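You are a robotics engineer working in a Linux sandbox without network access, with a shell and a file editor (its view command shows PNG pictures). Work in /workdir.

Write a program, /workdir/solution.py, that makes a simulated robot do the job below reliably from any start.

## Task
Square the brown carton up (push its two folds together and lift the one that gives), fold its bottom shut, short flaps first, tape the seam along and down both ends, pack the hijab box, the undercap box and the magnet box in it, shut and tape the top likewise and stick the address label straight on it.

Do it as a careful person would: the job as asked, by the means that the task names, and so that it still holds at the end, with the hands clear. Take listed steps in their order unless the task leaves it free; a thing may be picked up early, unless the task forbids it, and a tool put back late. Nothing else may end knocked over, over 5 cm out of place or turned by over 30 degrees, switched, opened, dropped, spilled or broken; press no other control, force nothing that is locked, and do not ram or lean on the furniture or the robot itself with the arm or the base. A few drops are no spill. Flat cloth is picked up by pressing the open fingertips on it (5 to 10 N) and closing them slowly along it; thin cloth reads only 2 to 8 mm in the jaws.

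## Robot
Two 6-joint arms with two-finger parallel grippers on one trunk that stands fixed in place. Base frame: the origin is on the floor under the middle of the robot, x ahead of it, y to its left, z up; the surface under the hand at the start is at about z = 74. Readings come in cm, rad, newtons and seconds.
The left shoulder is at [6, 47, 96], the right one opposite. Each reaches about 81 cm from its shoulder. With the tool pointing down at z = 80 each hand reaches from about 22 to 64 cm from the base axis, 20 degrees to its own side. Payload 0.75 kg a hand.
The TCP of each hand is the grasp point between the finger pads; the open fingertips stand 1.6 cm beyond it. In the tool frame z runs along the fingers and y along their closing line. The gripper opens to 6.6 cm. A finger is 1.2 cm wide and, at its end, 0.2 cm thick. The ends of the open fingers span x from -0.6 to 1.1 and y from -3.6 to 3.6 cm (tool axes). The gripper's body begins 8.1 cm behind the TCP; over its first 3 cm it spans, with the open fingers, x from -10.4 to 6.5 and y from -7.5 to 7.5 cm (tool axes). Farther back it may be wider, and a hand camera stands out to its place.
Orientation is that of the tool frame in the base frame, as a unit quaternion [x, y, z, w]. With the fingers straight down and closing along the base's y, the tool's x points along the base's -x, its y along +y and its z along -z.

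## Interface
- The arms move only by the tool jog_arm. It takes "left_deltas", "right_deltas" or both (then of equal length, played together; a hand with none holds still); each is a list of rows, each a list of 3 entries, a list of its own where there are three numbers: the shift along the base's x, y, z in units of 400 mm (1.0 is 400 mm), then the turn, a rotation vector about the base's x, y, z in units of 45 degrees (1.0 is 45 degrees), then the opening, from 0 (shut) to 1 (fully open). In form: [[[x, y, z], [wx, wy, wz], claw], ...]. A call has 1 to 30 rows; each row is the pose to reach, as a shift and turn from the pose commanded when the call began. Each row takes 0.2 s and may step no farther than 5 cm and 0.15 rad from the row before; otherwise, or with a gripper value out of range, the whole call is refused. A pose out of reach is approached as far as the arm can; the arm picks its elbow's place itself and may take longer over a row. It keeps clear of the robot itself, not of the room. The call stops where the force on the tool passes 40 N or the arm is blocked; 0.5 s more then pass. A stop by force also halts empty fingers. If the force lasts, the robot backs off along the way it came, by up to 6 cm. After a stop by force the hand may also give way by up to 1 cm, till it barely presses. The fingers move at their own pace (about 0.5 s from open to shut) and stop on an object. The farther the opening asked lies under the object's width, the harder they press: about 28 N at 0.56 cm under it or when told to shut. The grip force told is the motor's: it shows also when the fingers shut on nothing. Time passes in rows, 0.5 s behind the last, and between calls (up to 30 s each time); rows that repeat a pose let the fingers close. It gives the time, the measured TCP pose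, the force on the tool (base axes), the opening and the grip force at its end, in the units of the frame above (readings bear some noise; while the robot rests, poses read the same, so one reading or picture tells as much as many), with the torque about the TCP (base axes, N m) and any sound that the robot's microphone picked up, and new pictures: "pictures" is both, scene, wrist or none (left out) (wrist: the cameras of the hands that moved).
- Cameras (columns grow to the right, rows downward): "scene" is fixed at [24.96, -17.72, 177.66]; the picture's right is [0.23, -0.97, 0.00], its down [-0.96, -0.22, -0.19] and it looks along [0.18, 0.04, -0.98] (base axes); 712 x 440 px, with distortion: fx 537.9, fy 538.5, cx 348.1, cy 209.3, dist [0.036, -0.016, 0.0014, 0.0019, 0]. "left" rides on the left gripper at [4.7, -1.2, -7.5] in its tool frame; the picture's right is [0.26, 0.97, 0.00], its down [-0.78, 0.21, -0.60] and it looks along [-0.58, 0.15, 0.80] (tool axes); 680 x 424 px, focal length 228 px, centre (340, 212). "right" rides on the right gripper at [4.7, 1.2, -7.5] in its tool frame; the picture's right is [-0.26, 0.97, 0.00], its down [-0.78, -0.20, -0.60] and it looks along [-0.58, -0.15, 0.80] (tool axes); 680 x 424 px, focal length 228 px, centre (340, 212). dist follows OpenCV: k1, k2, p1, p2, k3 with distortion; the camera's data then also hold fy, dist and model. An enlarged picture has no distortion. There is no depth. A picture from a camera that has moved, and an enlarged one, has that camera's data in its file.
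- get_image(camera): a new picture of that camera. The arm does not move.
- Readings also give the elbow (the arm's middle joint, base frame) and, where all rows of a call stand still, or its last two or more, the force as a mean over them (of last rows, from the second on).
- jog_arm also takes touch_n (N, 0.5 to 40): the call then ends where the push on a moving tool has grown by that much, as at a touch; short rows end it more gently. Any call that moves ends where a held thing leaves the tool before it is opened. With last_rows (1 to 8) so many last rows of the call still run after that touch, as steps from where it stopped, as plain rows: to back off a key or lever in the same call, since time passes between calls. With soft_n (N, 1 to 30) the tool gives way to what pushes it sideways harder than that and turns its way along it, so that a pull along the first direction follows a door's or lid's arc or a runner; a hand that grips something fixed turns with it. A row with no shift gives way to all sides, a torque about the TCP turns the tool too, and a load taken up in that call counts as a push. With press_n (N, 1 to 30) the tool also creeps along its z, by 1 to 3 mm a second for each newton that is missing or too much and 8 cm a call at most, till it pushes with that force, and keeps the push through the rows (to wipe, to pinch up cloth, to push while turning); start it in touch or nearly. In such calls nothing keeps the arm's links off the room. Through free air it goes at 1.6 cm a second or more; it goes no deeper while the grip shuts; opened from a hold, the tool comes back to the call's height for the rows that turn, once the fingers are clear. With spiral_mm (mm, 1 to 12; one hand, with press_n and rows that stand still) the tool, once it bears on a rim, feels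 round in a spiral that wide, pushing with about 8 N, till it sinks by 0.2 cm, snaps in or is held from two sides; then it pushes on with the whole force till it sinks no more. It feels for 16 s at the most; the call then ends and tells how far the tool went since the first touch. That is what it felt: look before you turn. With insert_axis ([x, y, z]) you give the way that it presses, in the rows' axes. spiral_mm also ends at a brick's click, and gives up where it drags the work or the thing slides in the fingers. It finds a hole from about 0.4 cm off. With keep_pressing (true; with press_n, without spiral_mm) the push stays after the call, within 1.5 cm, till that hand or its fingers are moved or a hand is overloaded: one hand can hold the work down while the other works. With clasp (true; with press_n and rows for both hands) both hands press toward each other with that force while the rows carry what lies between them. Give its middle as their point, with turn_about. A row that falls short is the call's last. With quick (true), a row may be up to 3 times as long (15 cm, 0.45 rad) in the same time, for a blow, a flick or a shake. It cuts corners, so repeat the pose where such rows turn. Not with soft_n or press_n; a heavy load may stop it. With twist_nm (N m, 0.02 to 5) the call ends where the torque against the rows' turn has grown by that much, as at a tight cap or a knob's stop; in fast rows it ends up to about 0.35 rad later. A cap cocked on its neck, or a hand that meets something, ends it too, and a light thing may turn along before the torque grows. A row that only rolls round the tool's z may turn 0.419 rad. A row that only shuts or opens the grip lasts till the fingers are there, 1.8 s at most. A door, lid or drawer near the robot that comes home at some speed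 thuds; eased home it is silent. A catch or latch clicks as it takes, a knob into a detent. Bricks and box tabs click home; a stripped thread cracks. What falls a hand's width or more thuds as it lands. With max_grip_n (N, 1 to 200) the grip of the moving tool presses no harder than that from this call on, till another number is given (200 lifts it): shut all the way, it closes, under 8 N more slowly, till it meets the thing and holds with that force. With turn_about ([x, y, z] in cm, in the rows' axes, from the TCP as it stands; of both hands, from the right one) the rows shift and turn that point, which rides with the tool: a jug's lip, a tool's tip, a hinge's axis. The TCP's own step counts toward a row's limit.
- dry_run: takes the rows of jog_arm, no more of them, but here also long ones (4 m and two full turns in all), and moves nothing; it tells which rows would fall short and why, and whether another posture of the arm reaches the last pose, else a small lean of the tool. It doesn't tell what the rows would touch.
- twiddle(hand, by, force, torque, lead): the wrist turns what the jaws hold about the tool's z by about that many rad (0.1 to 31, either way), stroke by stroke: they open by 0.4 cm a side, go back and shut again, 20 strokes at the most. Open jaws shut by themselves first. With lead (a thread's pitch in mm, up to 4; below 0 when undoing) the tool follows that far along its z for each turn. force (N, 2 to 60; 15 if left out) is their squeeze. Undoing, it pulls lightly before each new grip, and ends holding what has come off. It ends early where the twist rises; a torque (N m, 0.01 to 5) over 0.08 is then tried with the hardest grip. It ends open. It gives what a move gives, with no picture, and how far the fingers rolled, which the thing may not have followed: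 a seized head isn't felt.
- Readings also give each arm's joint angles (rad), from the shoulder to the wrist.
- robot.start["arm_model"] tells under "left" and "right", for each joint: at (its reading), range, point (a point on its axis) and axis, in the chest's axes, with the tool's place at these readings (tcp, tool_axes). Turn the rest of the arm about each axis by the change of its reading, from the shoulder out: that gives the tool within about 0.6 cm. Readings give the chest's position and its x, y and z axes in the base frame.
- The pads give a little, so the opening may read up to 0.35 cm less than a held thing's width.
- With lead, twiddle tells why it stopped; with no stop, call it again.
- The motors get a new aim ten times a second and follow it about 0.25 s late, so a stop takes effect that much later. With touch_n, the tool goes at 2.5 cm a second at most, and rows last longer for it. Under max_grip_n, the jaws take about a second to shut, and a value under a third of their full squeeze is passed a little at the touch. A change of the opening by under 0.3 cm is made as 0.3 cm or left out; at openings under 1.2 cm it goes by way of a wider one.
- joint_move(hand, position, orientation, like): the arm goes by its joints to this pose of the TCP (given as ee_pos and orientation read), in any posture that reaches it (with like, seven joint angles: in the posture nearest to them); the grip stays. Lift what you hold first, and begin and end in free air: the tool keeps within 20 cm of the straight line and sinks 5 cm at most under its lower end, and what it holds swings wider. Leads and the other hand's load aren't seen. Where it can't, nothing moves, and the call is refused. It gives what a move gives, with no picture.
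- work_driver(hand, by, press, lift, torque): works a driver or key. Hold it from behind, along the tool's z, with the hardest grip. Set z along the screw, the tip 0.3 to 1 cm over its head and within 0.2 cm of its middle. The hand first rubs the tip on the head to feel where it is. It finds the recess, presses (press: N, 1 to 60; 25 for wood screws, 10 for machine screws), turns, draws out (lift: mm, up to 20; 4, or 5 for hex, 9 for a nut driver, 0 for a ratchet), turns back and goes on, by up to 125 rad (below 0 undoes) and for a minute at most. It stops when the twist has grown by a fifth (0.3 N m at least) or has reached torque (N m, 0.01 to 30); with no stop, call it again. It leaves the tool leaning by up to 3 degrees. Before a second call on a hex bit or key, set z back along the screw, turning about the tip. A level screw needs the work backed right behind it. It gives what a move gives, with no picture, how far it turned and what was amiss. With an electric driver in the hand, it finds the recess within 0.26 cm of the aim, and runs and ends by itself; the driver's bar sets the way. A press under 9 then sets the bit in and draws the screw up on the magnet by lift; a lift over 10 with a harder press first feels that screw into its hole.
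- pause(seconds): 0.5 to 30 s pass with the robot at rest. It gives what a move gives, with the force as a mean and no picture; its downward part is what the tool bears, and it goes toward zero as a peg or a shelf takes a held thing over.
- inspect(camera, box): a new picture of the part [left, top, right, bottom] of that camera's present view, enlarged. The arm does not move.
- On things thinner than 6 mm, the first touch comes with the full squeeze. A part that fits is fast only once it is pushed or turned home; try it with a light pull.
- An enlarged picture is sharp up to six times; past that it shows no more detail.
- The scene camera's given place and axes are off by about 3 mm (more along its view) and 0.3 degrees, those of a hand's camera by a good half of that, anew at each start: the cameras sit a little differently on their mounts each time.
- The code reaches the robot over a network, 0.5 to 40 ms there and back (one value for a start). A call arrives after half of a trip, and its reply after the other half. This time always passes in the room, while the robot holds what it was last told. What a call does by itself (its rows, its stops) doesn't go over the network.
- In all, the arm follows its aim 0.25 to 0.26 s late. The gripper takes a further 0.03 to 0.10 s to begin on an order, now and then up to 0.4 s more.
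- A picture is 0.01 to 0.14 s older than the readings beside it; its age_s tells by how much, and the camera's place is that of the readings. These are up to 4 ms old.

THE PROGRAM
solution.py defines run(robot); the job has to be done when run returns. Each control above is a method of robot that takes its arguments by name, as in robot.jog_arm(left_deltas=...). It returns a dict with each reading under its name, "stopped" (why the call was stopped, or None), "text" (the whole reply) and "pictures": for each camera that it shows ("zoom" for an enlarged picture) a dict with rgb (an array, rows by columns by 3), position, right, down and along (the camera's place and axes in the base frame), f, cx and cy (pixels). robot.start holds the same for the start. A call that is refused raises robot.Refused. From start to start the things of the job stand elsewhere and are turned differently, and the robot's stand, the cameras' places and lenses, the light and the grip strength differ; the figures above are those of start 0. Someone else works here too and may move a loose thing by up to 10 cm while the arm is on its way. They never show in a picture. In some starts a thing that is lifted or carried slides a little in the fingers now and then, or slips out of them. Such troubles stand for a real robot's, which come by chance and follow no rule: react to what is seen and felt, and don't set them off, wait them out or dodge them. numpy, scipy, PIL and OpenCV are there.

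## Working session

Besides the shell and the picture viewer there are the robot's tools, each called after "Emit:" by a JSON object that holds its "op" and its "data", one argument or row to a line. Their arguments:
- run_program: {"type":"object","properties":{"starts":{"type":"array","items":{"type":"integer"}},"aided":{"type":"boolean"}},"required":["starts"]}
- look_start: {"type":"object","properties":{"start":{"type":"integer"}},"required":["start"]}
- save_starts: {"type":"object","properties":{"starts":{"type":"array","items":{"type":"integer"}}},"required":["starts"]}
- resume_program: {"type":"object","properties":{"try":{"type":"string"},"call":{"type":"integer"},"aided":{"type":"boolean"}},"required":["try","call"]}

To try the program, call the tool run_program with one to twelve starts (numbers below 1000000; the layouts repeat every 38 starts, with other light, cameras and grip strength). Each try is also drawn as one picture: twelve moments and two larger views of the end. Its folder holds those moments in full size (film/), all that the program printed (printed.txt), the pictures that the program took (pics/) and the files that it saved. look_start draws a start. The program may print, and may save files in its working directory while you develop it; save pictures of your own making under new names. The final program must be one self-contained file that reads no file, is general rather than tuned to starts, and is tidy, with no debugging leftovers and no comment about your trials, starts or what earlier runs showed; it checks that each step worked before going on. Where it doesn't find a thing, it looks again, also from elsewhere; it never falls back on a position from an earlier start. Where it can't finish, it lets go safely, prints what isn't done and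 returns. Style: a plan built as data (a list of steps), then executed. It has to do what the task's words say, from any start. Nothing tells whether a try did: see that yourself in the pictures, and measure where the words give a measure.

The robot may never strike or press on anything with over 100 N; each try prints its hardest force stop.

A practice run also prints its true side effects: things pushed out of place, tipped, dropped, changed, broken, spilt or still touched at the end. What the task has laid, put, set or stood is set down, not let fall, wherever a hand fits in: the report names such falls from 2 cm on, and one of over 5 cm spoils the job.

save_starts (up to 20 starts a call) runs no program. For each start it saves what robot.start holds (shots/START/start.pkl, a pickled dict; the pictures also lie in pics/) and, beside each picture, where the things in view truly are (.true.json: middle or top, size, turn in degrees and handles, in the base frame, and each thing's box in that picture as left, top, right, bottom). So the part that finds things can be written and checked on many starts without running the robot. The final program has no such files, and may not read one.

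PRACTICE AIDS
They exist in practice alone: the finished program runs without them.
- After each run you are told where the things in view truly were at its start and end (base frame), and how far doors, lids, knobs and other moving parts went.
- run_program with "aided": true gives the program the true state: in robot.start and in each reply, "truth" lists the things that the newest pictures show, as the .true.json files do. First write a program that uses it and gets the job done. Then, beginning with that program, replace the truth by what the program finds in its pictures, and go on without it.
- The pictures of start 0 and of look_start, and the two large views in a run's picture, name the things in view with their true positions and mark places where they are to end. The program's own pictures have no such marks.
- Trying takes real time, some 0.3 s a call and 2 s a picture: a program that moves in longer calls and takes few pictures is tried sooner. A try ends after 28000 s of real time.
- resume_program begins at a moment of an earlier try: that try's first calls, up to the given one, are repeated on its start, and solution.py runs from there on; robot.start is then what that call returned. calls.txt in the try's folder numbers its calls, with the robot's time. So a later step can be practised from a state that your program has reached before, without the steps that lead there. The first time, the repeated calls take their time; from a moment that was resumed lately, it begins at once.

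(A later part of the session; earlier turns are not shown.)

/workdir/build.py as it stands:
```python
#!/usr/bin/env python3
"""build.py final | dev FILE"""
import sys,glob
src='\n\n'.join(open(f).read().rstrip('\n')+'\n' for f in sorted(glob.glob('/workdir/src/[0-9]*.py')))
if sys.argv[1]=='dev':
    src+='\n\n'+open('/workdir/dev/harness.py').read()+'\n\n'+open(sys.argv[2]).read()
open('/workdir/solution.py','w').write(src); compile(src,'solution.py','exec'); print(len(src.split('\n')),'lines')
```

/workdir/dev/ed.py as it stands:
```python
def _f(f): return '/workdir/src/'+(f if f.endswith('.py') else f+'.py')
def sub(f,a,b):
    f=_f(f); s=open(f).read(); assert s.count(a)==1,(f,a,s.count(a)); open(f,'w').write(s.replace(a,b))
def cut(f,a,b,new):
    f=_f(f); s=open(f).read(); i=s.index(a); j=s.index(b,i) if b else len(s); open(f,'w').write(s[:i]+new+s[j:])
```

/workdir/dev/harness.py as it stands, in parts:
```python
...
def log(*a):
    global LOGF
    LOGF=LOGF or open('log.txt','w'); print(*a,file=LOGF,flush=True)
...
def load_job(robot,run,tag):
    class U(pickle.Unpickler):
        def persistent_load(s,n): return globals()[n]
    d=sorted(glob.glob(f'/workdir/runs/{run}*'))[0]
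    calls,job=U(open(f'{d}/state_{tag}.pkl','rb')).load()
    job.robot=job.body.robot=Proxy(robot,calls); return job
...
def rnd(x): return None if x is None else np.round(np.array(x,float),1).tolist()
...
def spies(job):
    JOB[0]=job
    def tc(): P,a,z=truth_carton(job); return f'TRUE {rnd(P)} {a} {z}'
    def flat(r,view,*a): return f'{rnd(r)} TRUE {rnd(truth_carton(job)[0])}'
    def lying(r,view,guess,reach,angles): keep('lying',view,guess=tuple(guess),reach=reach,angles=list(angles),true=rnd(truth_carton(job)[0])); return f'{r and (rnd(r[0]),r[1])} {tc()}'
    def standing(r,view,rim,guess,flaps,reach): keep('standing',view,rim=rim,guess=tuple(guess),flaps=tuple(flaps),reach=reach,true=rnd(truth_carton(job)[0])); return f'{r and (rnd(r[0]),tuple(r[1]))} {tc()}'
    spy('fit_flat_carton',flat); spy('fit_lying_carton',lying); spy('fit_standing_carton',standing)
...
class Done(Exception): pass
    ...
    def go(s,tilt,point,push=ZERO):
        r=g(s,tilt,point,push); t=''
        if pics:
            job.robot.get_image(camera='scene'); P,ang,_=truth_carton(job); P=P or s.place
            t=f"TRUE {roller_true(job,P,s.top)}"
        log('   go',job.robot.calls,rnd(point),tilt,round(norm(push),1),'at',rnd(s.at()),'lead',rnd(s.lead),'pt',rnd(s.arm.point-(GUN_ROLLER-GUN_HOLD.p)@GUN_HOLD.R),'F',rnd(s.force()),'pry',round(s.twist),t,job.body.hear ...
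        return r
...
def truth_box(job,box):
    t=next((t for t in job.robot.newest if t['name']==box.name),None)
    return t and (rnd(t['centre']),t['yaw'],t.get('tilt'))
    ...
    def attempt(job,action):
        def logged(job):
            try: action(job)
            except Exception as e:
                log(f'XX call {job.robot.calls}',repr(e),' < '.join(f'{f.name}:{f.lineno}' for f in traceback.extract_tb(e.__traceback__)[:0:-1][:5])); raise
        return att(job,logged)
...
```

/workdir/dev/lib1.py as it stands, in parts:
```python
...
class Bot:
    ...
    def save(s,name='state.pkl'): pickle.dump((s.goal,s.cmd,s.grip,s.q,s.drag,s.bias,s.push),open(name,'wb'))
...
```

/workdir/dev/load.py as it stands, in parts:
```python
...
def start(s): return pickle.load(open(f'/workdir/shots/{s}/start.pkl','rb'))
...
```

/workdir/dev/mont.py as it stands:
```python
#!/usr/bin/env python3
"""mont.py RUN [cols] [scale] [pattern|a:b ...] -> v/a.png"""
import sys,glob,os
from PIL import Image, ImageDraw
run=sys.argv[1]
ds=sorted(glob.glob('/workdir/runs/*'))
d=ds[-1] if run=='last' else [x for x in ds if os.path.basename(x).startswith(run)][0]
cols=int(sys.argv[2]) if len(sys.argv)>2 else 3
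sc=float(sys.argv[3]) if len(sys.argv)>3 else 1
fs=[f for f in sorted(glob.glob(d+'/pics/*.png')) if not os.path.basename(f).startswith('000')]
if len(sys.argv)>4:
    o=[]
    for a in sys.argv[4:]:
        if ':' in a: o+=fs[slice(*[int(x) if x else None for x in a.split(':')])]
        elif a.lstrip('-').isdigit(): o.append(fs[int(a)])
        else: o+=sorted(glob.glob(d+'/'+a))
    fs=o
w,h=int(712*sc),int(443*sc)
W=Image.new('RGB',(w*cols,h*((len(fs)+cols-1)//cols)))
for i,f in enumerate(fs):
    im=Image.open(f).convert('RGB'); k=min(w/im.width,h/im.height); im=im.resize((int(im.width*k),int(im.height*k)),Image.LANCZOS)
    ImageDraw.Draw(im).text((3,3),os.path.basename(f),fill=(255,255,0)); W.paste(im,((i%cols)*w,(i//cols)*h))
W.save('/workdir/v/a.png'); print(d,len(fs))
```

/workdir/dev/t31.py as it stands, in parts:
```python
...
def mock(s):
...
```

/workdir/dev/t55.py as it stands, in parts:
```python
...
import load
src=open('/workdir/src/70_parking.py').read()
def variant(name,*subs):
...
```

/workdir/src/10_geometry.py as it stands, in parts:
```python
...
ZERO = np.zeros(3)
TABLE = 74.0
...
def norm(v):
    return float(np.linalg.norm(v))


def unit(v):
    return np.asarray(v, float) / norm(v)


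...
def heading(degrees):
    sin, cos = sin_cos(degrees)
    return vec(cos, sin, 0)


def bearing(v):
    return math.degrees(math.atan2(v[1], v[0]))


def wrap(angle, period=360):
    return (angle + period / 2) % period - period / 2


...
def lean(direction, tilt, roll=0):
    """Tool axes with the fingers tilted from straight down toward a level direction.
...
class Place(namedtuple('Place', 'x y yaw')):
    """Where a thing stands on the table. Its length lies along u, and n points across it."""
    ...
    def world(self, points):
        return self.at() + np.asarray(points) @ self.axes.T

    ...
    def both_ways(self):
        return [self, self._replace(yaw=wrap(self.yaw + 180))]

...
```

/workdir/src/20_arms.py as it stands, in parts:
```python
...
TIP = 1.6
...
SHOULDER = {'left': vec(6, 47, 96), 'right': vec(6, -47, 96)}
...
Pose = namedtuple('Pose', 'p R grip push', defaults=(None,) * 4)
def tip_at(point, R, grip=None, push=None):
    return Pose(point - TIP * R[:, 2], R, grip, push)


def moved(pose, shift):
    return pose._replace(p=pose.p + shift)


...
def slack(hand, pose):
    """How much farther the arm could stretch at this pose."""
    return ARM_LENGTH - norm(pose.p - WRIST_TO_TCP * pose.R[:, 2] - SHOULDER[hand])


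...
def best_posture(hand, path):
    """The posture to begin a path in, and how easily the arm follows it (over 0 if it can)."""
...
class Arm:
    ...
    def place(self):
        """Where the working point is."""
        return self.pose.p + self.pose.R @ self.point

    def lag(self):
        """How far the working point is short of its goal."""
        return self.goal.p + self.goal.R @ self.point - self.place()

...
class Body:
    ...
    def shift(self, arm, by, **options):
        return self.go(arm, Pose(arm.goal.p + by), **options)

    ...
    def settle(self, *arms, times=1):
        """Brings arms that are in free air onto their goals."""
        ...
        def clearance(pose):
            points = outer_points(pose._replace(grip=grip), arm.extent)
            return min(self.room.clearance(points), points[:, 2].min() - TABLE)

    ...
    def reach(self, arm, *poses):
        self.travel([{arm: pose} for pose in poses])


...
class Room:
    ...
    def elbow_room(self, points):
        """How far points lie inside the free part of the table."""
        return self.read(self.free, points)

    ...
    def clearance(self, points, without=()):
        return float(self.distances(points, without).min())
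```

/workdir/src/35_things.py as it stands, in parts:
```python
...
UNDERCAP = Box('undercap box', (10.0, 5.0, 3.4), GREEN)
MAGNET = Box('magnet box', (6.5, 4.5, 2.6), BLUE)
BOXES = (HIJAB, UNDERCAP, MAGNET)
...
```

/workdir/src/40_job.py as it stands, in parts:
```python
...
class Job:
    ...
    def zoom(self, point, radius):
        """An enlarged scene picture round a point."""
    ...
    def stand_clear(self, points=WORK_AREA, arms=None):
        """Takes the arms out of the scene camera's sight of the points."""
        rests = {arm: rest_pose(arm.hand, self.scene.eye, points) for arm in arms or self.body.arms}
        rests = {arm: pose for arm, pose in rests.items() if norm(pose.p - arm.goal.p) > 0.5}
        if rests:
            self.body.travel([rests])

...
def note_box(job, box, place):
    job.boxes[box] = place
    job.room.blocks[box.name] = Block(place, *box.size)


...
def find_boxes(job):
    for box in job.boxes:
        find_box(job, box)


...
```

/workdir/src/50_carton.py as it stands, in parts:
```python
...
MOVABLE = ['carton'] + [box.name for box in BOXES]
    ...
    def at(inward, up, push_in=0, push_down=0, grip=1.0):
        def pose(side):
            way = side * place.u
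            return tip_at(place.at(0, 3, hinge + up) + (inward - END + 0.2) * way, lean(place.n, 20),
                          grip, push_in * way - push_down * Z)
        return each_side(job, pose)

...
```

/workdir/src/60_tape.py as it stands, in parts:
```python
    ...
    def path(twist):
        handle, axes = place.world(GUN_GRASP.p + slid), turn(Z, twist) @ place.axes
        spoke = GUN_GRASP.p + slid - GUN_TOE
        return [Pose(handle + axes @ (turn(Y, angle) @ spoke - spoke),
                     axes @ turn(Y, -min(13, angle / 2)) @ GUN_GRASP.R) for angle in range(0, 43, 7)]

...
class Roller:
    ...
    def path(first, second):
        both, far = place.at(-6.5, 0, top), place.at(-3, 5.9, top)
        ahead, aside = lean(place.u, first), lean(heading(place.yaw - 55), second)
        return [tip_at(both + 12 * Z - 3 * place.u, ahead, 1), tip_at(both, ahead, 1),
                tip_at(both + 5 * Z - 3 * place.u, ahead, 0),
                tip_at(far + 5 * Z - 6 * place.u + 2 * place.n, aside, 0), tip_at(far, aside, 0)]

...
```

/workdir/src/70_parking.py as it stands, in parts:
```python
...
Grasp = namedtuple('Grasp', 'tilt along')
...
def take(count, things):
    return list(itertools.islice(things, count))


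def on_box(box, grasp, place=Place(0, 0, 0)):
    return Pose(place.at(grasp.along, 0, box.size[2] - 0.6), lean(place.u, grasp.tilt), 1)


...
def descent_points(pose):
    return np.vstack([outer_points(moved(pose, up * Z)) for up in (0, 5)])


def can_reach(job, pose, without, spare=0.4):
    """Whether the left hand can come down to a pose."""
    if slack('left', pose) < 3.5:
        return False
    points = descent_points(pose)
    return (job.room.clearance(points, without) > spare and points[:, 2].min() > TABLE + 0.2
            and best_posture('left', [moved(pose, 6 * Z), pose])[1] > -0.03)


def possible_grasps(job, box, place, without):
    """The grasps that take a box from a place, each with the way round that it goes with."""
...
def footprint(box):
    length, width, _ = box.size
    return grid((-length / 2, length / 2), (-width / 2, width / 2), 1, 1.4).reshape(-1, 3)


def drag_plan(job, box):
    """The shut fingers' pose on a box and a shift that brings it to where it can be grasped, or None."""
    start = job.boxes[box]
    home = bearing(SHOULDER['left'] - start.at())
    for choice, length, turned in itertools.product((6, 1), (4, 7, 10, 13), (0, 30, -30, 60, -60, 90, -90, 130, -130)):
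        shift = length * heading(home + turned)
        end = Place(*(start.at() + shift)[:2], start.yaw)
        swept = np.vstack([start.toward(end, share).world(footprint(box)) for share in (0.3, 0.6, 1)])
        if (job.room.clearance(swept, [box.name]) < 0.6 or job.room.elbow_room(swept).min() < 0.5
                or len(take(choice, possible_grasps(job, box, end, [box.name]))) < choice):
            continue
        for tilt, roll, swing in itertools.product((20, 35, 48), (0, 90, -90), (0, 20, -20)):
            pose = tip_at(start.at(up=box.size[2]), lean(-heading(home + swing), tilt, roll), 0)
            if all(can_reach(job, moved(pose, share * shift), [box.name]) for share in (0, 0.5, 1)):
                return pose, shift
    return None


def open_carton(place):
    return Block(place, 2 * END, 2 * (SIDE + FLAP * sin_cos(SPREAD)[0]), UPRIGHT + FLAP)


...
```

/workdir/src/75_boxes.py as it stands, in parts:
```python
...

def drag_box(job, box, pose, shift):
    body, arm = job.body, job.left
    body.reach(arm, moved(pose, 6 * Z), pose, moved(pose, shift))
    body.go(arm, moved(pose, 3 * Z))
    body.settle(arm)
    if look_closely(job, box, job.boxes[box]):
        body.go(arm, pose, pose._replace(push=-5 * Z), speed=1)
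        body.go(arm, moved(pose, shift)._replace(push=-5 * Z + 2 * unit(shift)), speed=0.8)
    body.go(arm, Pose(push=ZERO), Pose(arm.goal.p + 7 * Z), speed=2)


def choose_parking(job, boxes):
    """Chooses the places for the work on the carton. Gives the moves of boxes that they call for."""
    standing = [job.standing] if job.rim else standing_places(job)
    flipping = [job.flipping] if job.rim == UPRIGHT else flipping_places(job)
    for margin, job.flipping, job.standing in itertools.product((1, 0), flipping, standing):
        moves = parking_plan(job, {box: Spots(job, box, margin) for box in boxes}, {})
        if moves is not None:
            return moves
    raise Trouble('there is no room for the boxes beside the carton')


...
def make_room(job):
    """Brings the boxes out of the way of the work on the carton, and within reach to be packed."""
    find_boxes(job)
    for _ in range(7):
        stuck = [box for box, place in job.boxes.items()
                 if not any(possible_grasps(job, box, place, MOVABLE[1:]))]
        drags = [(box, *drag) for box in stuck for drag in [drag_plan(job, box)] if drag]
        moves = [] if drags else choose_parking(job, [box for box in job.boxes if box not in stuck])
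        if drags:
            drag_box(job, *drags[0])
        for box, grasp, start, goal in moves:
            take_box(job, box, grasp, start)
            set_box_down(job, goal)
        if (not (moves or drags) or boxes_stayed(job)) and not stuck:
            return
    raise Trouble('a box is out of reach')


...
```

View /workdir/v/a.png

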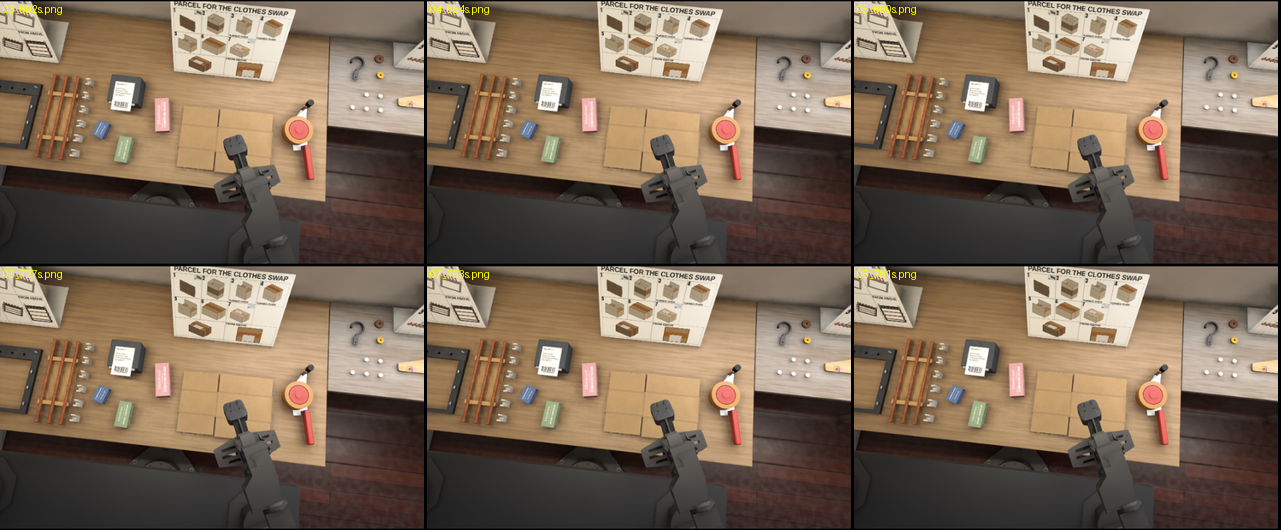

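```bash
cd /workdir; cat > dev/r9.py <<'E'
def run(robot):
    job=load_job(robot,'151_start16','s1'); spies(job); body=job.body
    def trial(job,box,pose0,shift):
        for hand,tilt,roll,F in (('left',48,0,5),('left',48,90,5),('left',48,0,9),('right',35,0,5),('right',20,0,5)):
            find_boxes(job); start=job.boxes[box]; arm=getattr(body,hand); t0=truth_box(job,box)
            pose=tip_at(start.at(up=box.size[2]),lean(heading(bearing(start.at()-SHOULDER[hand])),tilt,roll),0); sh=2.5*unit(shift)
            log(hand,tilt,roll,F,'slack',round(slack(hand,pose),1),t0)
            try:
                body.reach(arm,moved(pose,6*Z),pose); body.go(arm,moved(pose,3*Z)); body.settle(arm)
                body.go(arm,pose,speed=1); log('  lag',rnd(arm.lag())); body.go(arm,pose._replace(push=-F*Z),speed=1); log('  lag',rnd(arm.lag()))
                job.zoom(start.at(up=4),10)
                body.go(arm,moved(pose,sh)._replace(push=-F*Z+2*unit(sh)),speed=.8); log('  lag',rnd(arm.lag()))
                body.go(arm,Pose(push=ZERO),Pose(arm.goal.p+7*Z),speed=2)
            except Trouble as e: log(e)
        find_boxes(job); log(truth_box(job,box)); raise Done
    globals()['drag_box']=trial
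    try:
        for _ in range(2): attempt(job,make_room)
    except Done: pass
E
python build.py dev dev/r9.py
```

```text
3008 lines
```

Emit:
{"op": "resume_program", "data": {
  "try": "151_start16",
  "call": 63,
  "aided": true
}}

```text
start 16: the program ran to its end; ended at 175 s after 67 calls; force stops 0; side effects: none; picture: runs/152_start16/film.png
truly, at the start (base frame, cm): brown carton middle [44.2, -25.1, 74.2], turned -90.0 degrees; hijab box middle [41.6, -7.5, 75.9], turned 8.0 degrees; brown carton inside top [39.7, -25.1, 81.8], turned -90.0 degrees; undercap box middle [36.0, 6.8, 75.7], turned -3.0 degrees; magnet box middle [42.9, 17.3, 75.3], turned 164.0 degrees; address label middle [56.0, 9.0, 81.5], turned -90.0 degrees; brown carton back wall middle [44.3, -40.1, 75.1], turned to 178.0 degrees (shut 90.0, open 0.0); brown carton back top flap middle [53.2, -40.0, 75.1], turned to 0.0 degrees (shut 90.0, open 0.0); brown carton front top flap middle [53.1, -25.0, 74.2], turned to 0.0 degrees (shut 90.0, open 0.0); brown carton back bottom flap middle [35.4, -40.1, 75.1], turned to 0.0 degrees (shut 90.0, open 0.0); brown carton left wall middle [44.2, -21.6, 74.8], turned to 2.0 degrees (shut 90.0, open 0.0); brown carton left top flap middle [52.6, -21.5, 74.8], turned to 0.0 degrees (shut 90.0, open 0.0); brown carton front bottom flap middle [35.3, -25.1, 74.2], turned to 0.0 degrees (shut 90.0, open 0.0); rung bracket middle [32.5, 25.5, 76.1], turned -94.0 degrees; rung bracket middle [38.3, 25.5, 76.1], turned -90.0 degrees; brown carton left bottom flap middle [35.7, -21.6, 74.8], turned to 0.0 degrees (shut 90.0, open 0.0)
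truly, at the end (base frame, cm): brown carton middle [44.2, -25.1, 74.2], turned -90.0 degrees; hijab box middle [50.3, -2.7, 75.9], turned 7.0 degrees; brown carton inside top [39.7, -25.1, 81.8], turned -90.0 degrees; undercap box middle [36.0, 6.8, 75.7], turned -3.0 degrees; magnet box middle [42.9, 17.3, 75.3], turned 164.0 degrees; address label middle [56.0, 9.0, 81.5], turned -90.0 degrees; brown carton back bottom flap middle [35.4, -40.1, 75.1], turned to 0.0 degrees (shut 90.0, open 0.0); rung bracket middle [32.5, 25.5, 76.1], turned -94.0 degrees; rung bracket middle [38.3, 25.5, 76.1], turned -90.0 degrees; brown carton front bottom flap middle [35.3, -25.1, 74.2], turned to 0.0 degrees (shut 90.0, open 0.0); brown carton back wall middle [44.3, -40.1, 75.1], turned to 178.0 degrees (shut 90.0, open 0.0); brown carton left bottom flap middle [35.7, -21.6, 74.8], turned to 0.0 degrees (shut 90.0, open 0.0); rung middle [46.5, 35.5, 75.9], turned 0.0 degrees; rung middle [46.5, 40.3, 75.9], turned 0.0 degrees; rung middle [46.5, 30.7, 75.9], turned 0.0 degrees; rung bracket middle [44.1, 25.5, 76.1], turned -86.0 degrees
truly, parts that move: brown carton back wall turns from 90 (shut) to 0 (open) degrees: 178 at the start, 178 to 178 on the way, 178 at the end; brown carton back top flap turns from 90 (shut) to 0 (open) degrees: 0 at the start, 0 to 0 on the way, 0 at the end; brown carton front top flap turns from 90 (shut) to 0 (open) degrees: 0 at the start, 0 to 0 on the way, 0 at the end; brown carton back bottom flap turns from 90 (shut) to 0 (open) degrees: 0 at the start, 0 to 0 on the way, 0 at the end; brown carton left wall turns from 90 (shut) to 0 (open) degrees: 2 at the start, 2 to 2 on the way, 2 at the end; brown carton left top flap turns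 from 90 (shut) to 0 (open) degrees: 0 at the start, 0 to 0 on the way, 0 at the end; brown carton front bottom flap turns from 90 (shut) to 0 (open) degrees: 0 at the start, 0 to 0 on the way, 0 at the end; brown carton left bottom flap turns from 90 (shut) to 0 (open) degrees: 0 at the start, 0 to 0 on the way, 0 at the end
```

```bash
cd /workdir; cat runs/152*/log.txt | cut -c1-150; python dev/mont.py 152 3 0.6 'pics/*zoom.png'
```

```text
left 48 0 5 slack 10.9 ([41.6, -7.5, 75.9], 8.0, 0)
  lag [-0.1, 0.1, -0.3]
  lag [0.1, -0.2, 0.6]
  lag [0.7, -0.9, 1.9]
left 48 90 5 slack 6.4 ([51.3, -6.0, 75.9], 8.0, 0)
  lag [-0.1, 0.0, -0.2]
  lag [0.1, -0.1, 0.3]
  lag [0.2, -0.1, 0.3]
left 48 0 9 slack 6.9 ([51.0, -5.6, 75.9], 7.0, 0)
  lag [-0.1, 0.1, -0.3]
  lag [-0.1, 0.0, -0.2]
  lag [-0.1, -0.7, 0.2]
right 35 0 5 slack 12.1 ([51.0, -5.6, 75.9], 7.0, 0)
  lag [-0.1, -0.0, -0.7]
  lag [-0.2, -0.1, -0.7]
  lag [-1.4, 1.0, -0.7]
right 20 0 5 slack 6.0 ([51.0, -4.3, 75.9], 7.0, 0)
  lag [-0.1, -0.2, -0.5]
  lag [-0.1, -0.2, -0.5]
  lag [-0.7, 0.5, -0.5]
([50.3, -2.7, 75.9], 7.0, 0)
/workdir/runs/152_start16 5
```

```bash
cd /workdir; cat dev/t31.py | head -50; cat dev/layouts.py | head -30; sed -n 60,148p src/20_arms.py
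```

```text
from load import *
import time
EDGE={1:30,15:30,29:30,31:30,26:35}
def mock(s):
    j=Job.__new__(Job); j.room=Room(); j.left,j.right='left','right'; j.boxes={}; j.rim=None; j.room.edge=EDGE.get(s,25); [j.room.blocks.pop(k) for k in Room.UNSEEN]
    T=things(s); D={t['name']:t for t in T}; P=lambda t:Place(*t['centre'][:2],t['yaw'])
    if 'brown carton' in D: j.carton=P(D['brown carton'])
    else: j.carton=fit_flat_carton(View(pic(tucked().get(s) or f'/workdir/shots/{s}/pics/000_scene.png')),Place(42,-14,-90),16,42); print(j.carton)
    j.room.blocks['carton']=Block(j.carton.shifted(WIDTH/2),LENGTH+WIDTH,2*TUBE,1.3)
    l=P(D['address label']); j.label=l._replace(yaw=wrap(l.yaw+90,180))
    j.room.blocks['feeder']=Block(j.label.shifted(2.6),12,12,FEEDER_HEIGHT); j.room.blocks['label']=Block(j.label,*LABEL_SIZE,FEEDER_HEIGHT)
    g=json.load(open('/workdir/dev/guns.json'))[str(s)]
    if g: j.gun=Place(*g); note_gun(j)
    for b in BOXES: note_box(j,b,P(D[b.name]))
    by=next((t['centre'][1] for t in T if 'bracket' in t['name']),36)
    c=j.room.cells(); low=(c[...,1]>by-1.2)&(c[...,0]>j.room.edge+5)&(c[...,0]<j.room.edge+40)
    j.room.chart(low,c[...,0]>70,~low&(c[...,0]>j.room.edge))
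    return j
def outline_(im,place,l,w,col,P): cv2.polylines(im,[np.array([P(p) for p in place.world(slab((-l/2,l/2),(-w/2,w/2),0))])],True,col,1,cv2.LINE_AA)
if __name__=='__main__':
  ims=[]
  for s in (map(int,sys.argv[1:]) if sys.argv[1:] else range(38)):
    t0=time.time(); j=mock(s); j.squaring=squaring_place(j); o=f'{s:2} sq {j.squaring.y} '
    first=dict(j.boxes)
    for k in range(5):
      stuck=[b for b in BOXES if not any(possible_grasps(j,b,j.boxes[b],MOVABLE[1:]))]
      d=next(((b,d) for b in stuck for d in [drag_plan(j,b)] if d),None)
      if d: b,(p,sh)=d; o+=f'drag {b.name[0]} {sh[:2].round()} '; note_box(j,b,Place(*(j.boxes[b].at()+sh)[:2],j.boxes[b].yaw)); continue
      try: plan=choose_parking(j,[b for b in BOXES if b not in stuck])
      except Trouble: plan=None
      need=needed_points(j); o+=f'| {j.standing.y} {j.flipping.y} of {[p.y for p in flipping_places(j)]}'
      for b,g,w,e in plan or []: note_box(j,b,e); o+=f' {b.name[0]}{g.tilt} '
      if not stuck or not plan: break
    if plan is None or stuck: o+=' STUCK '+str([len(list(possible_grasps(j,b,j.boxes[b],[b.name]))) for b in BOXES])
    im=np.full((180,240,3),255,np.uint8); P=lambda p:(int((50-p[1])*3.5),int((70-p[0])*3.5))
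    im[j.room.free[(np.arange(180)[:,None]/-3.5*2+110).astype(int),(np.arange(240)[None]/-3.5*2+270).astype(int)]==0]=200
    for p in need: cv2.circle(im,P(p),1,(255,200,120),-1)
    for b in BOXES: outline_(im,first[b],*b.size[:2],(170,170,170),P)
    print(o,f'{time.time()-t0:.1f}s',flush=True)
    for b,col in zip(BOXES,((255,0,120),(0,160,0),(0,0,255))): outline_(im,j.boxes[b],*b.size[:2],col,P)
    f=j.room.blocks['feeder']; outline_(im,f.place,12,12,(0,0,0),P); cv2.putText(im,str(s),(3,14),0,.5,(0,0,0),1); ims.append(im)
  sheet(ims,7)
import json,glob,pickle,numpy as np,cv2,math
def things(s):
    o={}
    for f in sorted(glob.glob(f'/workdir/shots/{s}/pics/*.true.json')):
        for t in json.load(open(f))['things']:
            o[(t['name'],tuple(t.get('centre',t.get('top'))))]=t
    return list(o.values())
def get(s,n):
    for t in things(s):
        if t['name']==n: return t
if __name__=='__main__':
    k=2.1; W,H=int(125*k),int(75*k)
    im=np.full((H*7,W*6,3),255,np.uint8)
    names=set()
    for s in range(38):
        ox,oy=(s%6)*W,(s//6)*H
        P=lambda x,y:(int(ox+(55-y)*k),int(oy+(88-x)*k))
        cv2.rectangle(im,(ox,oy),(ox+W,oy+H),(0,0,0),1); cv2.putText(im,str(s),(ox+3,oy+12),0,.45,(0,0,0))
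        cv2.line(im,P(26,55),P(26,-70),(200,200,200)); cv2.line(im,P(20,0),P(80,0),(220,220,220))
        for t in things(s):
            names.add(t['name'])
            if 'size' not in t or 'centre' not in t: continue
            c=np.array(t['centre'][:2]); a=math.radians(t.get('yaw',0)); u=np.array([math.cos(a),math.sin(a)]); n=np.array([-u[1],u[0]]); sx,sy=t['size'][:2]
            col={'hijab box':(180,120,255),'undercap box':(0,160,0),'magnet box':(255,0,0),'address label':(0,0,0),'tape gun':(0,0,255)}.get(t['name'],(150,150,150))
            if t['name']=='brown carton': c=c+7.5*u; sx,sy=37,25.3; col=(0,110,180)
            cv2.polylines(im,[np.array([P(*(c+u*sx/2*i+n*sy/2*j)) for i,j in((1,1),(1,-1),(-1,-1),(-1,1))])],True,col,1,cv2.LINE_AA)
    cv2.imwrite('/workdir/v/a.png',im); print(names)
def jacobian(hand, q, point=ZERO):
    """How a point of the tool (tool axes) moves and turns with the joints."""
    pose, axes, points = chain(hand, q)
    return np.vstack([np.cross(axes, pose.p + pose.R @ point - points).T, axes.T])


def slack(hand, pose):
    """How much farther the arm could stretch at this pose."""
    return ARM_LENGTH - norm(pose.p - WRIST_TO_TCP * pose.R[:, 2] - SHOULDER[hand])


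def within_reach(hand, pose, spare):
    """The pose, drawn toward the shoulder if the arm could not stretch that much farther."""
    inward = unit(SHOULDER[hand] - pose.p + WRIST_TO_TCP * pose.R[:, 2])
    return moved(pose, max(0.0, spare - slack(hand, pose)) * inward)


def postures(hand, pose):
    """The joint angles for a pose, with the wrist bent one way and the other."""
    wrist = pose.p - WRIST_TO_TCP * pose.R[:, 2] - SHOULDER[hand]
    upper, crook = norm(UPPER_ARM), math.atan2(UPPER_ARM[0], UPPER_ARM[2])
    swing, side = math.atan2(wrist[1], wrist[0]), MIRROR[hand]
    bend = math.acos(min(1.0, (wrist @ wrist - upper ** 2 - FOREARM ** 2) / (2 * upper * FOREARM)))
    lift = (math.atan2(norm(wrist[:2]), wrist[2]) - crook
            - math.atan2(FOREARM * math.sin(bend), upper + FOREARM * math.cos(bend)))
    M = (about_z(swing) @ about_y(lift + bend + crook)).T @ pose.R
    roll, spin = math.atan2(M[1, 2], M[0, 2]), math.atan2(M[2, 1], -M[2, 0])
    pitch = math.acos(min(1.0, max(-1.0, M[2, 2])))
    return [vec(side * swing, lift, bend + crook, side * wrap(roll + half, math.tau), sign * pitch,
                side * wrap(spin + half, math.tau)) for sign, half in ((1, 0), (-1, math.pi))]


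def posture_near(hand, pose, near):
    options = postures(hand, pose)
    for q in options:
        q[3::2] = near[3::2] + wrap(q[3::2] - near[3::2], math.tau)
    return min(options, key=lambda q: np.abs(q - near).sum())


def blend(a, b, share):
    R = matrix(share * rotvec(b.R @ a.R.T)) @ a.R
    push = None if a.push is None or b.push is None else a.push + share * (b.push - a.push)
    return Pose(a.p + share * (b.p - a.p), R, b.grip, push)


def steps_between(a, b, length, angle):
    return max(1, math.ceil(max(norm(b.p - a.p) / length, norm(rotvec(b.R @ a.R.T)) / angle) - 1e-6))


def best_posture(hand, path):
    """The posture to begin a path in, and how easily the arm follows it (over 0 if it can)."""
    poses = [path[0]]
    for a, b in zip(path, path[1:]):
        count = steps_between(a, b, 6, 0.2)
        poses += [blend(a, b, (i + 1) / count) for i in range(count)]
    reach = (min(slack(hand, pose) for pose in poses) - 3.5) / 10
    options = []
    for first in postures(hand, path[0]):
        Q = np.array(list(itertools.accumulate(poses, lambda q, pose: posture_near(hand, pose, q),
                                               initial=first)))
        margin = min((Q - JOINT_LOW).min(), (JOINT_HIGH - Q).min(),
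                     (Q[:, WRIST_BEND] * np.sign(first[WRIST_BEND])).min() - 0.1) - 0.08
        options.append((min(margin, 0.4) - 0.04 * np.abs(Q[:, 3]).mean(), margin, first))
    _, margin, first = max(options, key=lambda option: option[0])
    return first, min(reach, margin)


class Arm:
    """One arm: where it is meant to be, what it is told, and where it is."""

    def __init__(self, hand, reading):
        self.hand, self.offsets = hand, np.zeros(6)
        self.empty()
        self.relax()
        self.read(reading)
        self.restart(min(1.0, self.opening / OPENING))

    def empty(self):
        self.carry(TIP * Z, 0.0, ZERO, np.zeros((0, 3)))

    def carry(self, point, weight, centre, extent):
        """Notes the held thing: where it works, its weight and centre, and its outer points."""
        self.point, self.weight, self.centre, self.extent = point, weight, centre, extent

    def read(self, reading):
        self.reported = Pose(vec(*reading[self.hand + '_ee_pos']),
                             Rotation.from_quat(reading[self.hand + '_orientation']).as_matrix())
        self.motors = posture_near(self.hand, self.reported,
                                   np.delete(reading[self.hand + '_joint angles'], 2))
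```

```bash
cd /workdir/dev; python - <<'E'
from ed import *
cut('70_parking','def drag_plan(','def open_carton(','''def pushed(box, start, side, offset, length):
    """Where a box gets when a fingertip pushes it that far, square to a side and off its middle."""
    spread = (box.size[0] ** 2 + box.size[1] ** 2) / 12
    share = length / (spread + offset ** 2)
    x, y, _ = start.at() + spread * share * heading(start.yaw + side)
    return Place(x, y, start.yaw - math.degrees(offset * share))


def push_plan(job, box):
    """An arm, and its fingers' way, to push a box to where the left hand can grasp it, or nearer to that."""
    def ease(place):
        return (len(take(6, possible_grasps(job, box, place, [box.name])))
                + min(10, max(slack('left', on_box(box, Grasp(28, 0), way)) for way in place.both_ways())))

    start, (length, width, _) = job.boxes[box], box.size
    pushes = [(side, offset * length, distance) for side in (0, 90, 180, 270) for distance in (2, 4, 7, 10)
              for offset in ((-0.35, -0.15, 0, 0.15, 0.35) if side % 180 else (0,)) if abs(offset) * distance < 1.5]
    gains = {push: ease(pushed(box, start, *push)) - ease(start) - push[2] / 5 for push in pushes}
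    for side, offset, distance in sorted((push for push in pushes if gains[push] > 0), key=gains.get, reverse=True):
        swept = np.vstack([pushed(box, start, side, offset, share * distance).world(footprint(box))
                           for share in (0.3, 0.6, 1)])
        if job.room.clearance(swept, [box.name]) < 0.6 or job.room.elbow_room(swept).min() < 0.5:
            continue
        way = heading(start.yaw + side)
        tip = start.at(up=1.2) + offset * np.cross(Z, way) - (box.size[side % 180 > 0] / 2 + 1.8) * way
        for tilt, arm, swing, roll in itertools.product((15, 30, 45, 58), job.body.arms, (0, 25, -25, 50, -50),
                                                        (0, 90, -90)):
            pose = tip_at(tip, lean(heading(bearing(tip - SHOULDER[arm.hand]) + swing), tilt, roll), 0)
            end = moved(pose, (distance + 1.3) * way)
            if can_reach(job, pose, [], hand=arm.hand) and can_reach(job, end, [box.name], hand=arm.hand):
                return arm, pose, end
    return None


''')
sub('70_parking','''def can_reach(job, pose, without, spare=0.4):
    """Whether the left hand can come down to a pose."""
    if slack('left', pose) < 3.5:''','''def can_reach(job, pose, without, spare=0.4, hand='left'):
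    """Whether a hand can come down to a pose."""
    if slack(hand, pose) < 3.5:''')
sub('70_parking','''best_posture('left', [moved(pose, 6 * Z), pose])[1] > -0.03)''','''best_posture(hand, [moved(pose, 6 * Z), pose])[1] > -0.03)''')
cut('75_boxes','def drag_box(','def choose_parking(','''def push_box(job, arm, start, end):
    body = job.body
    job.stand_clear(arms=[other for other in body.arms if other is not arm])
    body.reach(arm, moved(start, 8 * Z), start, end)
    body.go(arm, moved(start, 4 * Z))
    body.settle(arm)
    body.go(arm, start, speed=1)
    if arm.lag()[2] > -0.9:
        body.go(arm, end, end._replace(p=end.p + unit(start.p - end.p)), speed=0.8)
    body.shift(arm, 8 * Z, speed=2)


''')
sub('75_boxes','''        drags = [(box, *drag) for box in stuck for drag in [drag_plan(job, box)] if drag]
        moves = [] if drags else choose_parking(job, [box for box in job.boxes if box not in stuck])
        if drags:
            drag_box(job, *drags[0])
''','''        push = next(filter(None, (push_plan(job, box) for box in stuck)), None)
        moves = [] if push else choose_parking(job, [box for box in job.boxes if box not in stuck])
        if push:
            push_box(job, *push)
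''')
sub('75_boxes','(not (moves or drags) or','(not (moves or push) or')
E
cat > t87.py <<'E'
import sys; sys.path.insert(0,'/workdir/dev')
from t31 import *
import t31
rng=np.random.default_rng(int(sys.argv[1]))
class A:
    def __init__(s,h): s.hand=h
class B: arms=(A('left'),A('right'))
def solve(j,b,without):
    o=''
    for k in range(4):
        if any(possible_grasps(j,b,j.boxes[b],MOVABLE[1:])): return o+' ok'
        t=time.time(); p=push_plan(j,b)
        if not p: return o+' STUCK'
        arm,a,e=p; st=j.boxes[b]; d=norm(e.p-a.p)-1.3; side=round(wrap(bearing(e.p-a.p)-st.yaw)/90)*90%360; off=(a.p+TIP*a.R[:,2]-st.at())@np.cross(Z,unit(e.p-a.p))
        note_box(j,b,pushed(b,st,side,off,d)); o+=f' {arm.hand[0]}{side}/{off:.0f}/{d:.0f} tilt{math.degrees(math.acos(-a.R[2,2])):.0f} {time.time()-t:.0f}s'
    return o+' MANY'
n=bad=need=0
for s in range(38):
    j=mock(s); j.body=B
    for b in BOXES:
        home=j.boxes[b]
        for k in range(1 if sys.argv[1]=='0' else 4):
            P=home if sys.argv[1]=='0' else Place(*(home.at()+rng.uniform(5,10)*heading(rng.uniform(0,360)))[:2],home.yaw)
            f=P.world(footprint(b))
            if P is not home and (j.room.clearance(f,[b.name])<1 or j.room.elbow_room(f).min()<1): continue
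            n+=1; note_box(j,b,P); r=solve(j,b,None)
            if r!=' ok':
                need+=1; bad+=not r.endswith('ok')
                if not r.endswith('ok') or P is home: print(s,b.name[:3],np.round(P),r,flush=True)
            note_box(j,b,home)
print(n,need,bad)
E
cd ..; timeout 550 python dev/t87.py 0 & timeout 550 python dev/t87.py 1 > /tmp/o1; wait; cat /tmp/o1
```

```text
0 hij [48. -4.  1.]  r90/2/7 tilt15 1s ok
Place(x=np.float64(54.27054545454545), y=np.float64(-13.307636363636364), yaw=np.float64(-134.97834278916847))
9 mag [  49.    5. -105.]  r270/1/7 tilt45 2s ok
12 mag [ 55.   6. -96.]  l90/-2/4 tilt30 1s l90/-2/2 tilt45 1s ok
Place(x=np.float64(48.95854545454546), y=np.float64(-9.904), yaw=np.float64(-89.83782136118268))
15 und [ 63.   6. 146.]  STUCK
16 hij [42. -8.  8.]  r90/2/4 tilt15 1s ok
Place(x=np.float64(47.49818181818182), y=np.float64(-12.545454545454545), yaw=np.float64(-102.93430009445348))
Place(x=np.float64(45.275636363636366), y=np.float64(-8.664727272727273), yaw=np.float64(-99.85500878616908))
Place(x=np.float64(54.31709090909091), y=np.float64(-16.356363636363632), yaw=np.float64(-95.34348376399237))
31 hij [  54.    0. -172.]  r270/2/4 tilt30 1s ok
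Place(x=np.float64(47.77163636363637), y=np.float64(-18.11927272727273), yaw=np.float64(-93.4457796813771))
37 mag [52. 20. -4.]  STUCK
114 7 2
Place(x=np.float64(54.27054545454545), y=np.float64(-13.307636363636364), yaw=np.float64(-134.97834278916847))
9 mag [  59.    6. -105.]  l90/-2/4 tilt45 1s STUCK
12 mag [ 64.   9. -96.]  STUCK
Place(x=np.float64(48.95854545454546), y=np.float64(-9.904), yaw=np.float64(-89.83782136118268))
15 und [ 56.  10. 146.]  STUCK
Place(x=np.float64(47.49818181818182), y=np.float64(-12.545454545454545), yaw=np.float64(-102.93430009445348))
Place(x=np.float64(45.275636363636366), y=np.float64(-8.664727272727273), yaw=np.float64(-99.85500878616908))
30 mag [54. 30.  4.]  STUCK
Place(x=np.float64(54.31709090909091), y=np.float64(-16.356363636363632), yaw=np.float64(-95.34348376399237))
31 und [39. 24.  5.]  STUCK
33 mag [55.  7. 88.]  l270/-2/4 tilt30 1s STUCK
33 mag [58.  5. 88.]  l270/-2/2 tilt30 1s l270/-2/2 tilt45 1s STUCK
Place(x=np.float64(47.77163636363637), y=np.float64(-18.11927272727273), yaw=np.float64(-93.4457796813771))
37 mag [42. 19. -4.]  STUCK
130 15 8
```

```bash
cd /workdir; cat > dev/t88.py <<'E'
import sys; sys.path.insert(0,'/workdir/dev')
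from t31 import *
for s,b in((15,UNDERCAP),(37,MAGNET)):
    j=mock(s); print(s,j.boxes,j.label)
    far=b.size[0]/2-2.2
    for w in j.boxes[b].both_ways():
      for t,a in itertools.product((0,15,28,40,48),(-far,-far-1,0)):
        p=on_box(b,Grasp(t,a),w); pts=descent_points(p)
        if slack('left',p)>1: print((round(w.yaw),t,round(a,1)),round(slack('left',p),1),round(j.room.clearance(pts,MOVABLE[1:]),1),round(pts[:,2].min()-TABLE,1),round(best_posture('left',[moved(p,6*Z),p])[1],2),end=' | ')
    print()
E
python dev/t88.py; sed -n 1,22p src/20_arms.py; python - <<'E'
from PIL import Image
a=Image.open('/workdir/shots/37/pics/000_scene.png').crop((60,80,420,330)).resize((720,500)); b=Image.open('/workdir/runs/151_start15/pics/007_scene.png').crop((190,100,406,250)).resize((720,500))
W=Image.new('RGB',(1440,500)); W.paste(a,(0,0)); W.paste(b,(720,0)); W.save('/workdir/v/a.png')
E
```

```text
Place(x=np.float64(48.95854545454546), y=np.float64(-9.904), yaw=np.float64(-89.83782136118268))
15 {Box(name='hijab box', size=(13.5, 5.5, 3.8), colour=Colour(hue=0, spread=27, depth=(0.11, 0.7), light=(-1.2, 1.0), pale=True)): Place(x=44.4, y=4.9, yaw=1.0), Box(name='undercap box', size=(10.0, 5.0, 3.4), colour=Colour(hue=-118, spread=35, depth=(0.09, 0.7), light=(-1.0, 0.8), pale=False)): Place(x=62.8, y=6.3, yaw=146.0), Box(name='magnet box', size=(6.5, 4.5, 2.6), colour=Colour(hue=122, spread=35, depth=(0.15, 1.0), light=(-1.0, 0.8), pale=False)): Place(x=48.5, y=26.1, yaw=-59.0)} Place(x=61.0, y=19.0, yaw=0.0)
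(-34, 28, -2.8) 2.9 -1.7 1.1 -0.08 | (-34, 28, -3.8) 3.9 -1.7 1.1 0.02 | (-34, 40, -2.8) 6.2 -2.1 1.2 0.15 | (-34, 40, -3.8) 7.2 -1.7 1.2 0.12 | (-34, 40, 0) 3.4 -1.7 1.2 -0.01 | (-34, 48, -2.8) 8.0 -1.9 1.3 -0.08 | (-34, 48, -3.8) 9.0 -1.7 1.3 -0.11 | (-34, 48, 0) 5.3 -1.8 1.3 0.03 | 
37 {Box(name='hijab box', size=(13.5, 5.5, 3.8), colour=Colour(hue=0, spread=27, depth=(0.11, 0.7), light=(-1.2, 1.0), pale=True)): Place(x=40.3, y=-1.4, yaw=91.0), Box(name='undercap box', size=(10.0, 5.0, 3.4), colour=Colour(hue=-118, spread=35, depth=(0.09, 0.7), light=(-1.0, 0.8), pale=False)): Place(x=32.6, y=12.5, yaw=-27.0), Box(name='magnet box', size=(6.5, 4.5, 2.6), colour=Colour(hue=122, spread=35, depth=(0.15, 1.0), light=(-1.0, 0.8), pale=False)): Place(x=52.2, y=20.3, yaw=-4.0)} Place(x=54.3, y=2.0, yaw=19.0)
(-4, 0, -1.0) 8.2 0.0 0.4 0.29 | (-4, 0, -2.0) 9.1 0.0 0.4 0.31 | (-4, 0, 0) 7.2 0.0 0.4 0.25 | (-4, 15, -1.0) 12.7 0.0 0.3 0.41 | (-4, 15, -2.0) 13.6 0.0 0.3 0.43 | (-4, 15, 0) 11.8 0.0 0.3 0.38 | (-4, 28, -1.0) 16.3 0.0 0.3 0.23 | (-4, 28, -2.0) 17.2 0.0 0.3 0.22 | (-4, 28, 0) 15.4 0.0 0.3 0.25 | (-4, 40, -1.0) 19.0 0.0 0.4 0.19 | (-4, 40, -2.0) 19.8 0.0 0.4 0.2 | (-4, 40, 0) 18.1 0.0 0.4 0.19 | (-4, 48, -1.0) 20.4 0.0 0.5 0.28 | (-4, 48, -2.0) 21.2 0.0 0.5 0.29 | (-4, 48, 0) 19.5 0.0 0.5 0.26 | (176, 0, -1.0) 6.3 0.0 0.4 0.22 | (176, 0, -2.0) 5.4 0.0 0.4 0.16 | (176, 0, 0) 7.2 0.0 0.4 0.25 | (176, 15, -1.0) 1.6 0.0 0.3 -0.22 | (176, 15, 0) 2.5 0.0 0.3 -0.12 | 
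# --------------------------------------------------------------------------------------------
# The arms
# --------------------------------------------------------------------------------------------

TIP = 1.6
OPENING = 6.6
SHOULDER = {'left': vec(6, 47, 96), 'right': vec(6, -47, 96)}
MIRROR = {'left': -1, 'right': 1}
UPPER_ARM, FOREARM, WRIST_TO_TCP = vec(6, 0, 30), 30.0, 20.0
ARM_LENGTH = norm(UPPER_ARM) + FOREARM
JOINT_LOW = vec(-3.05, -1.81, 0.035, -3.05, -1.83, -3.05)
JOINT_HIGH = vec(3.05, 1.22, 3.10, 3.05, 2.19, 3.05)
WRIST_BEND = 4
FOLDED = vec(0.1, -0.35, 2.0)
RAISED = vec(-0.35, 1.3)

# The joints are soft: their stiffness (N cm/rad), how far friction and gravity leave them behind
# their command (rad), and how uncertain the torques are that follow from this (N cm).
STIFFNESS = vec(6000, 26500, 22700, 1200, 4000, 1000)
DRAG = vec(2.2, 10, 6, 3.5, 4, 3) / 1000
SAG = vec(0.5, -6, -3.5, 0, 0, 0) / 1000
TORQUE_NOISE = vec(15, 250, 140, 6, 15, 5)
```

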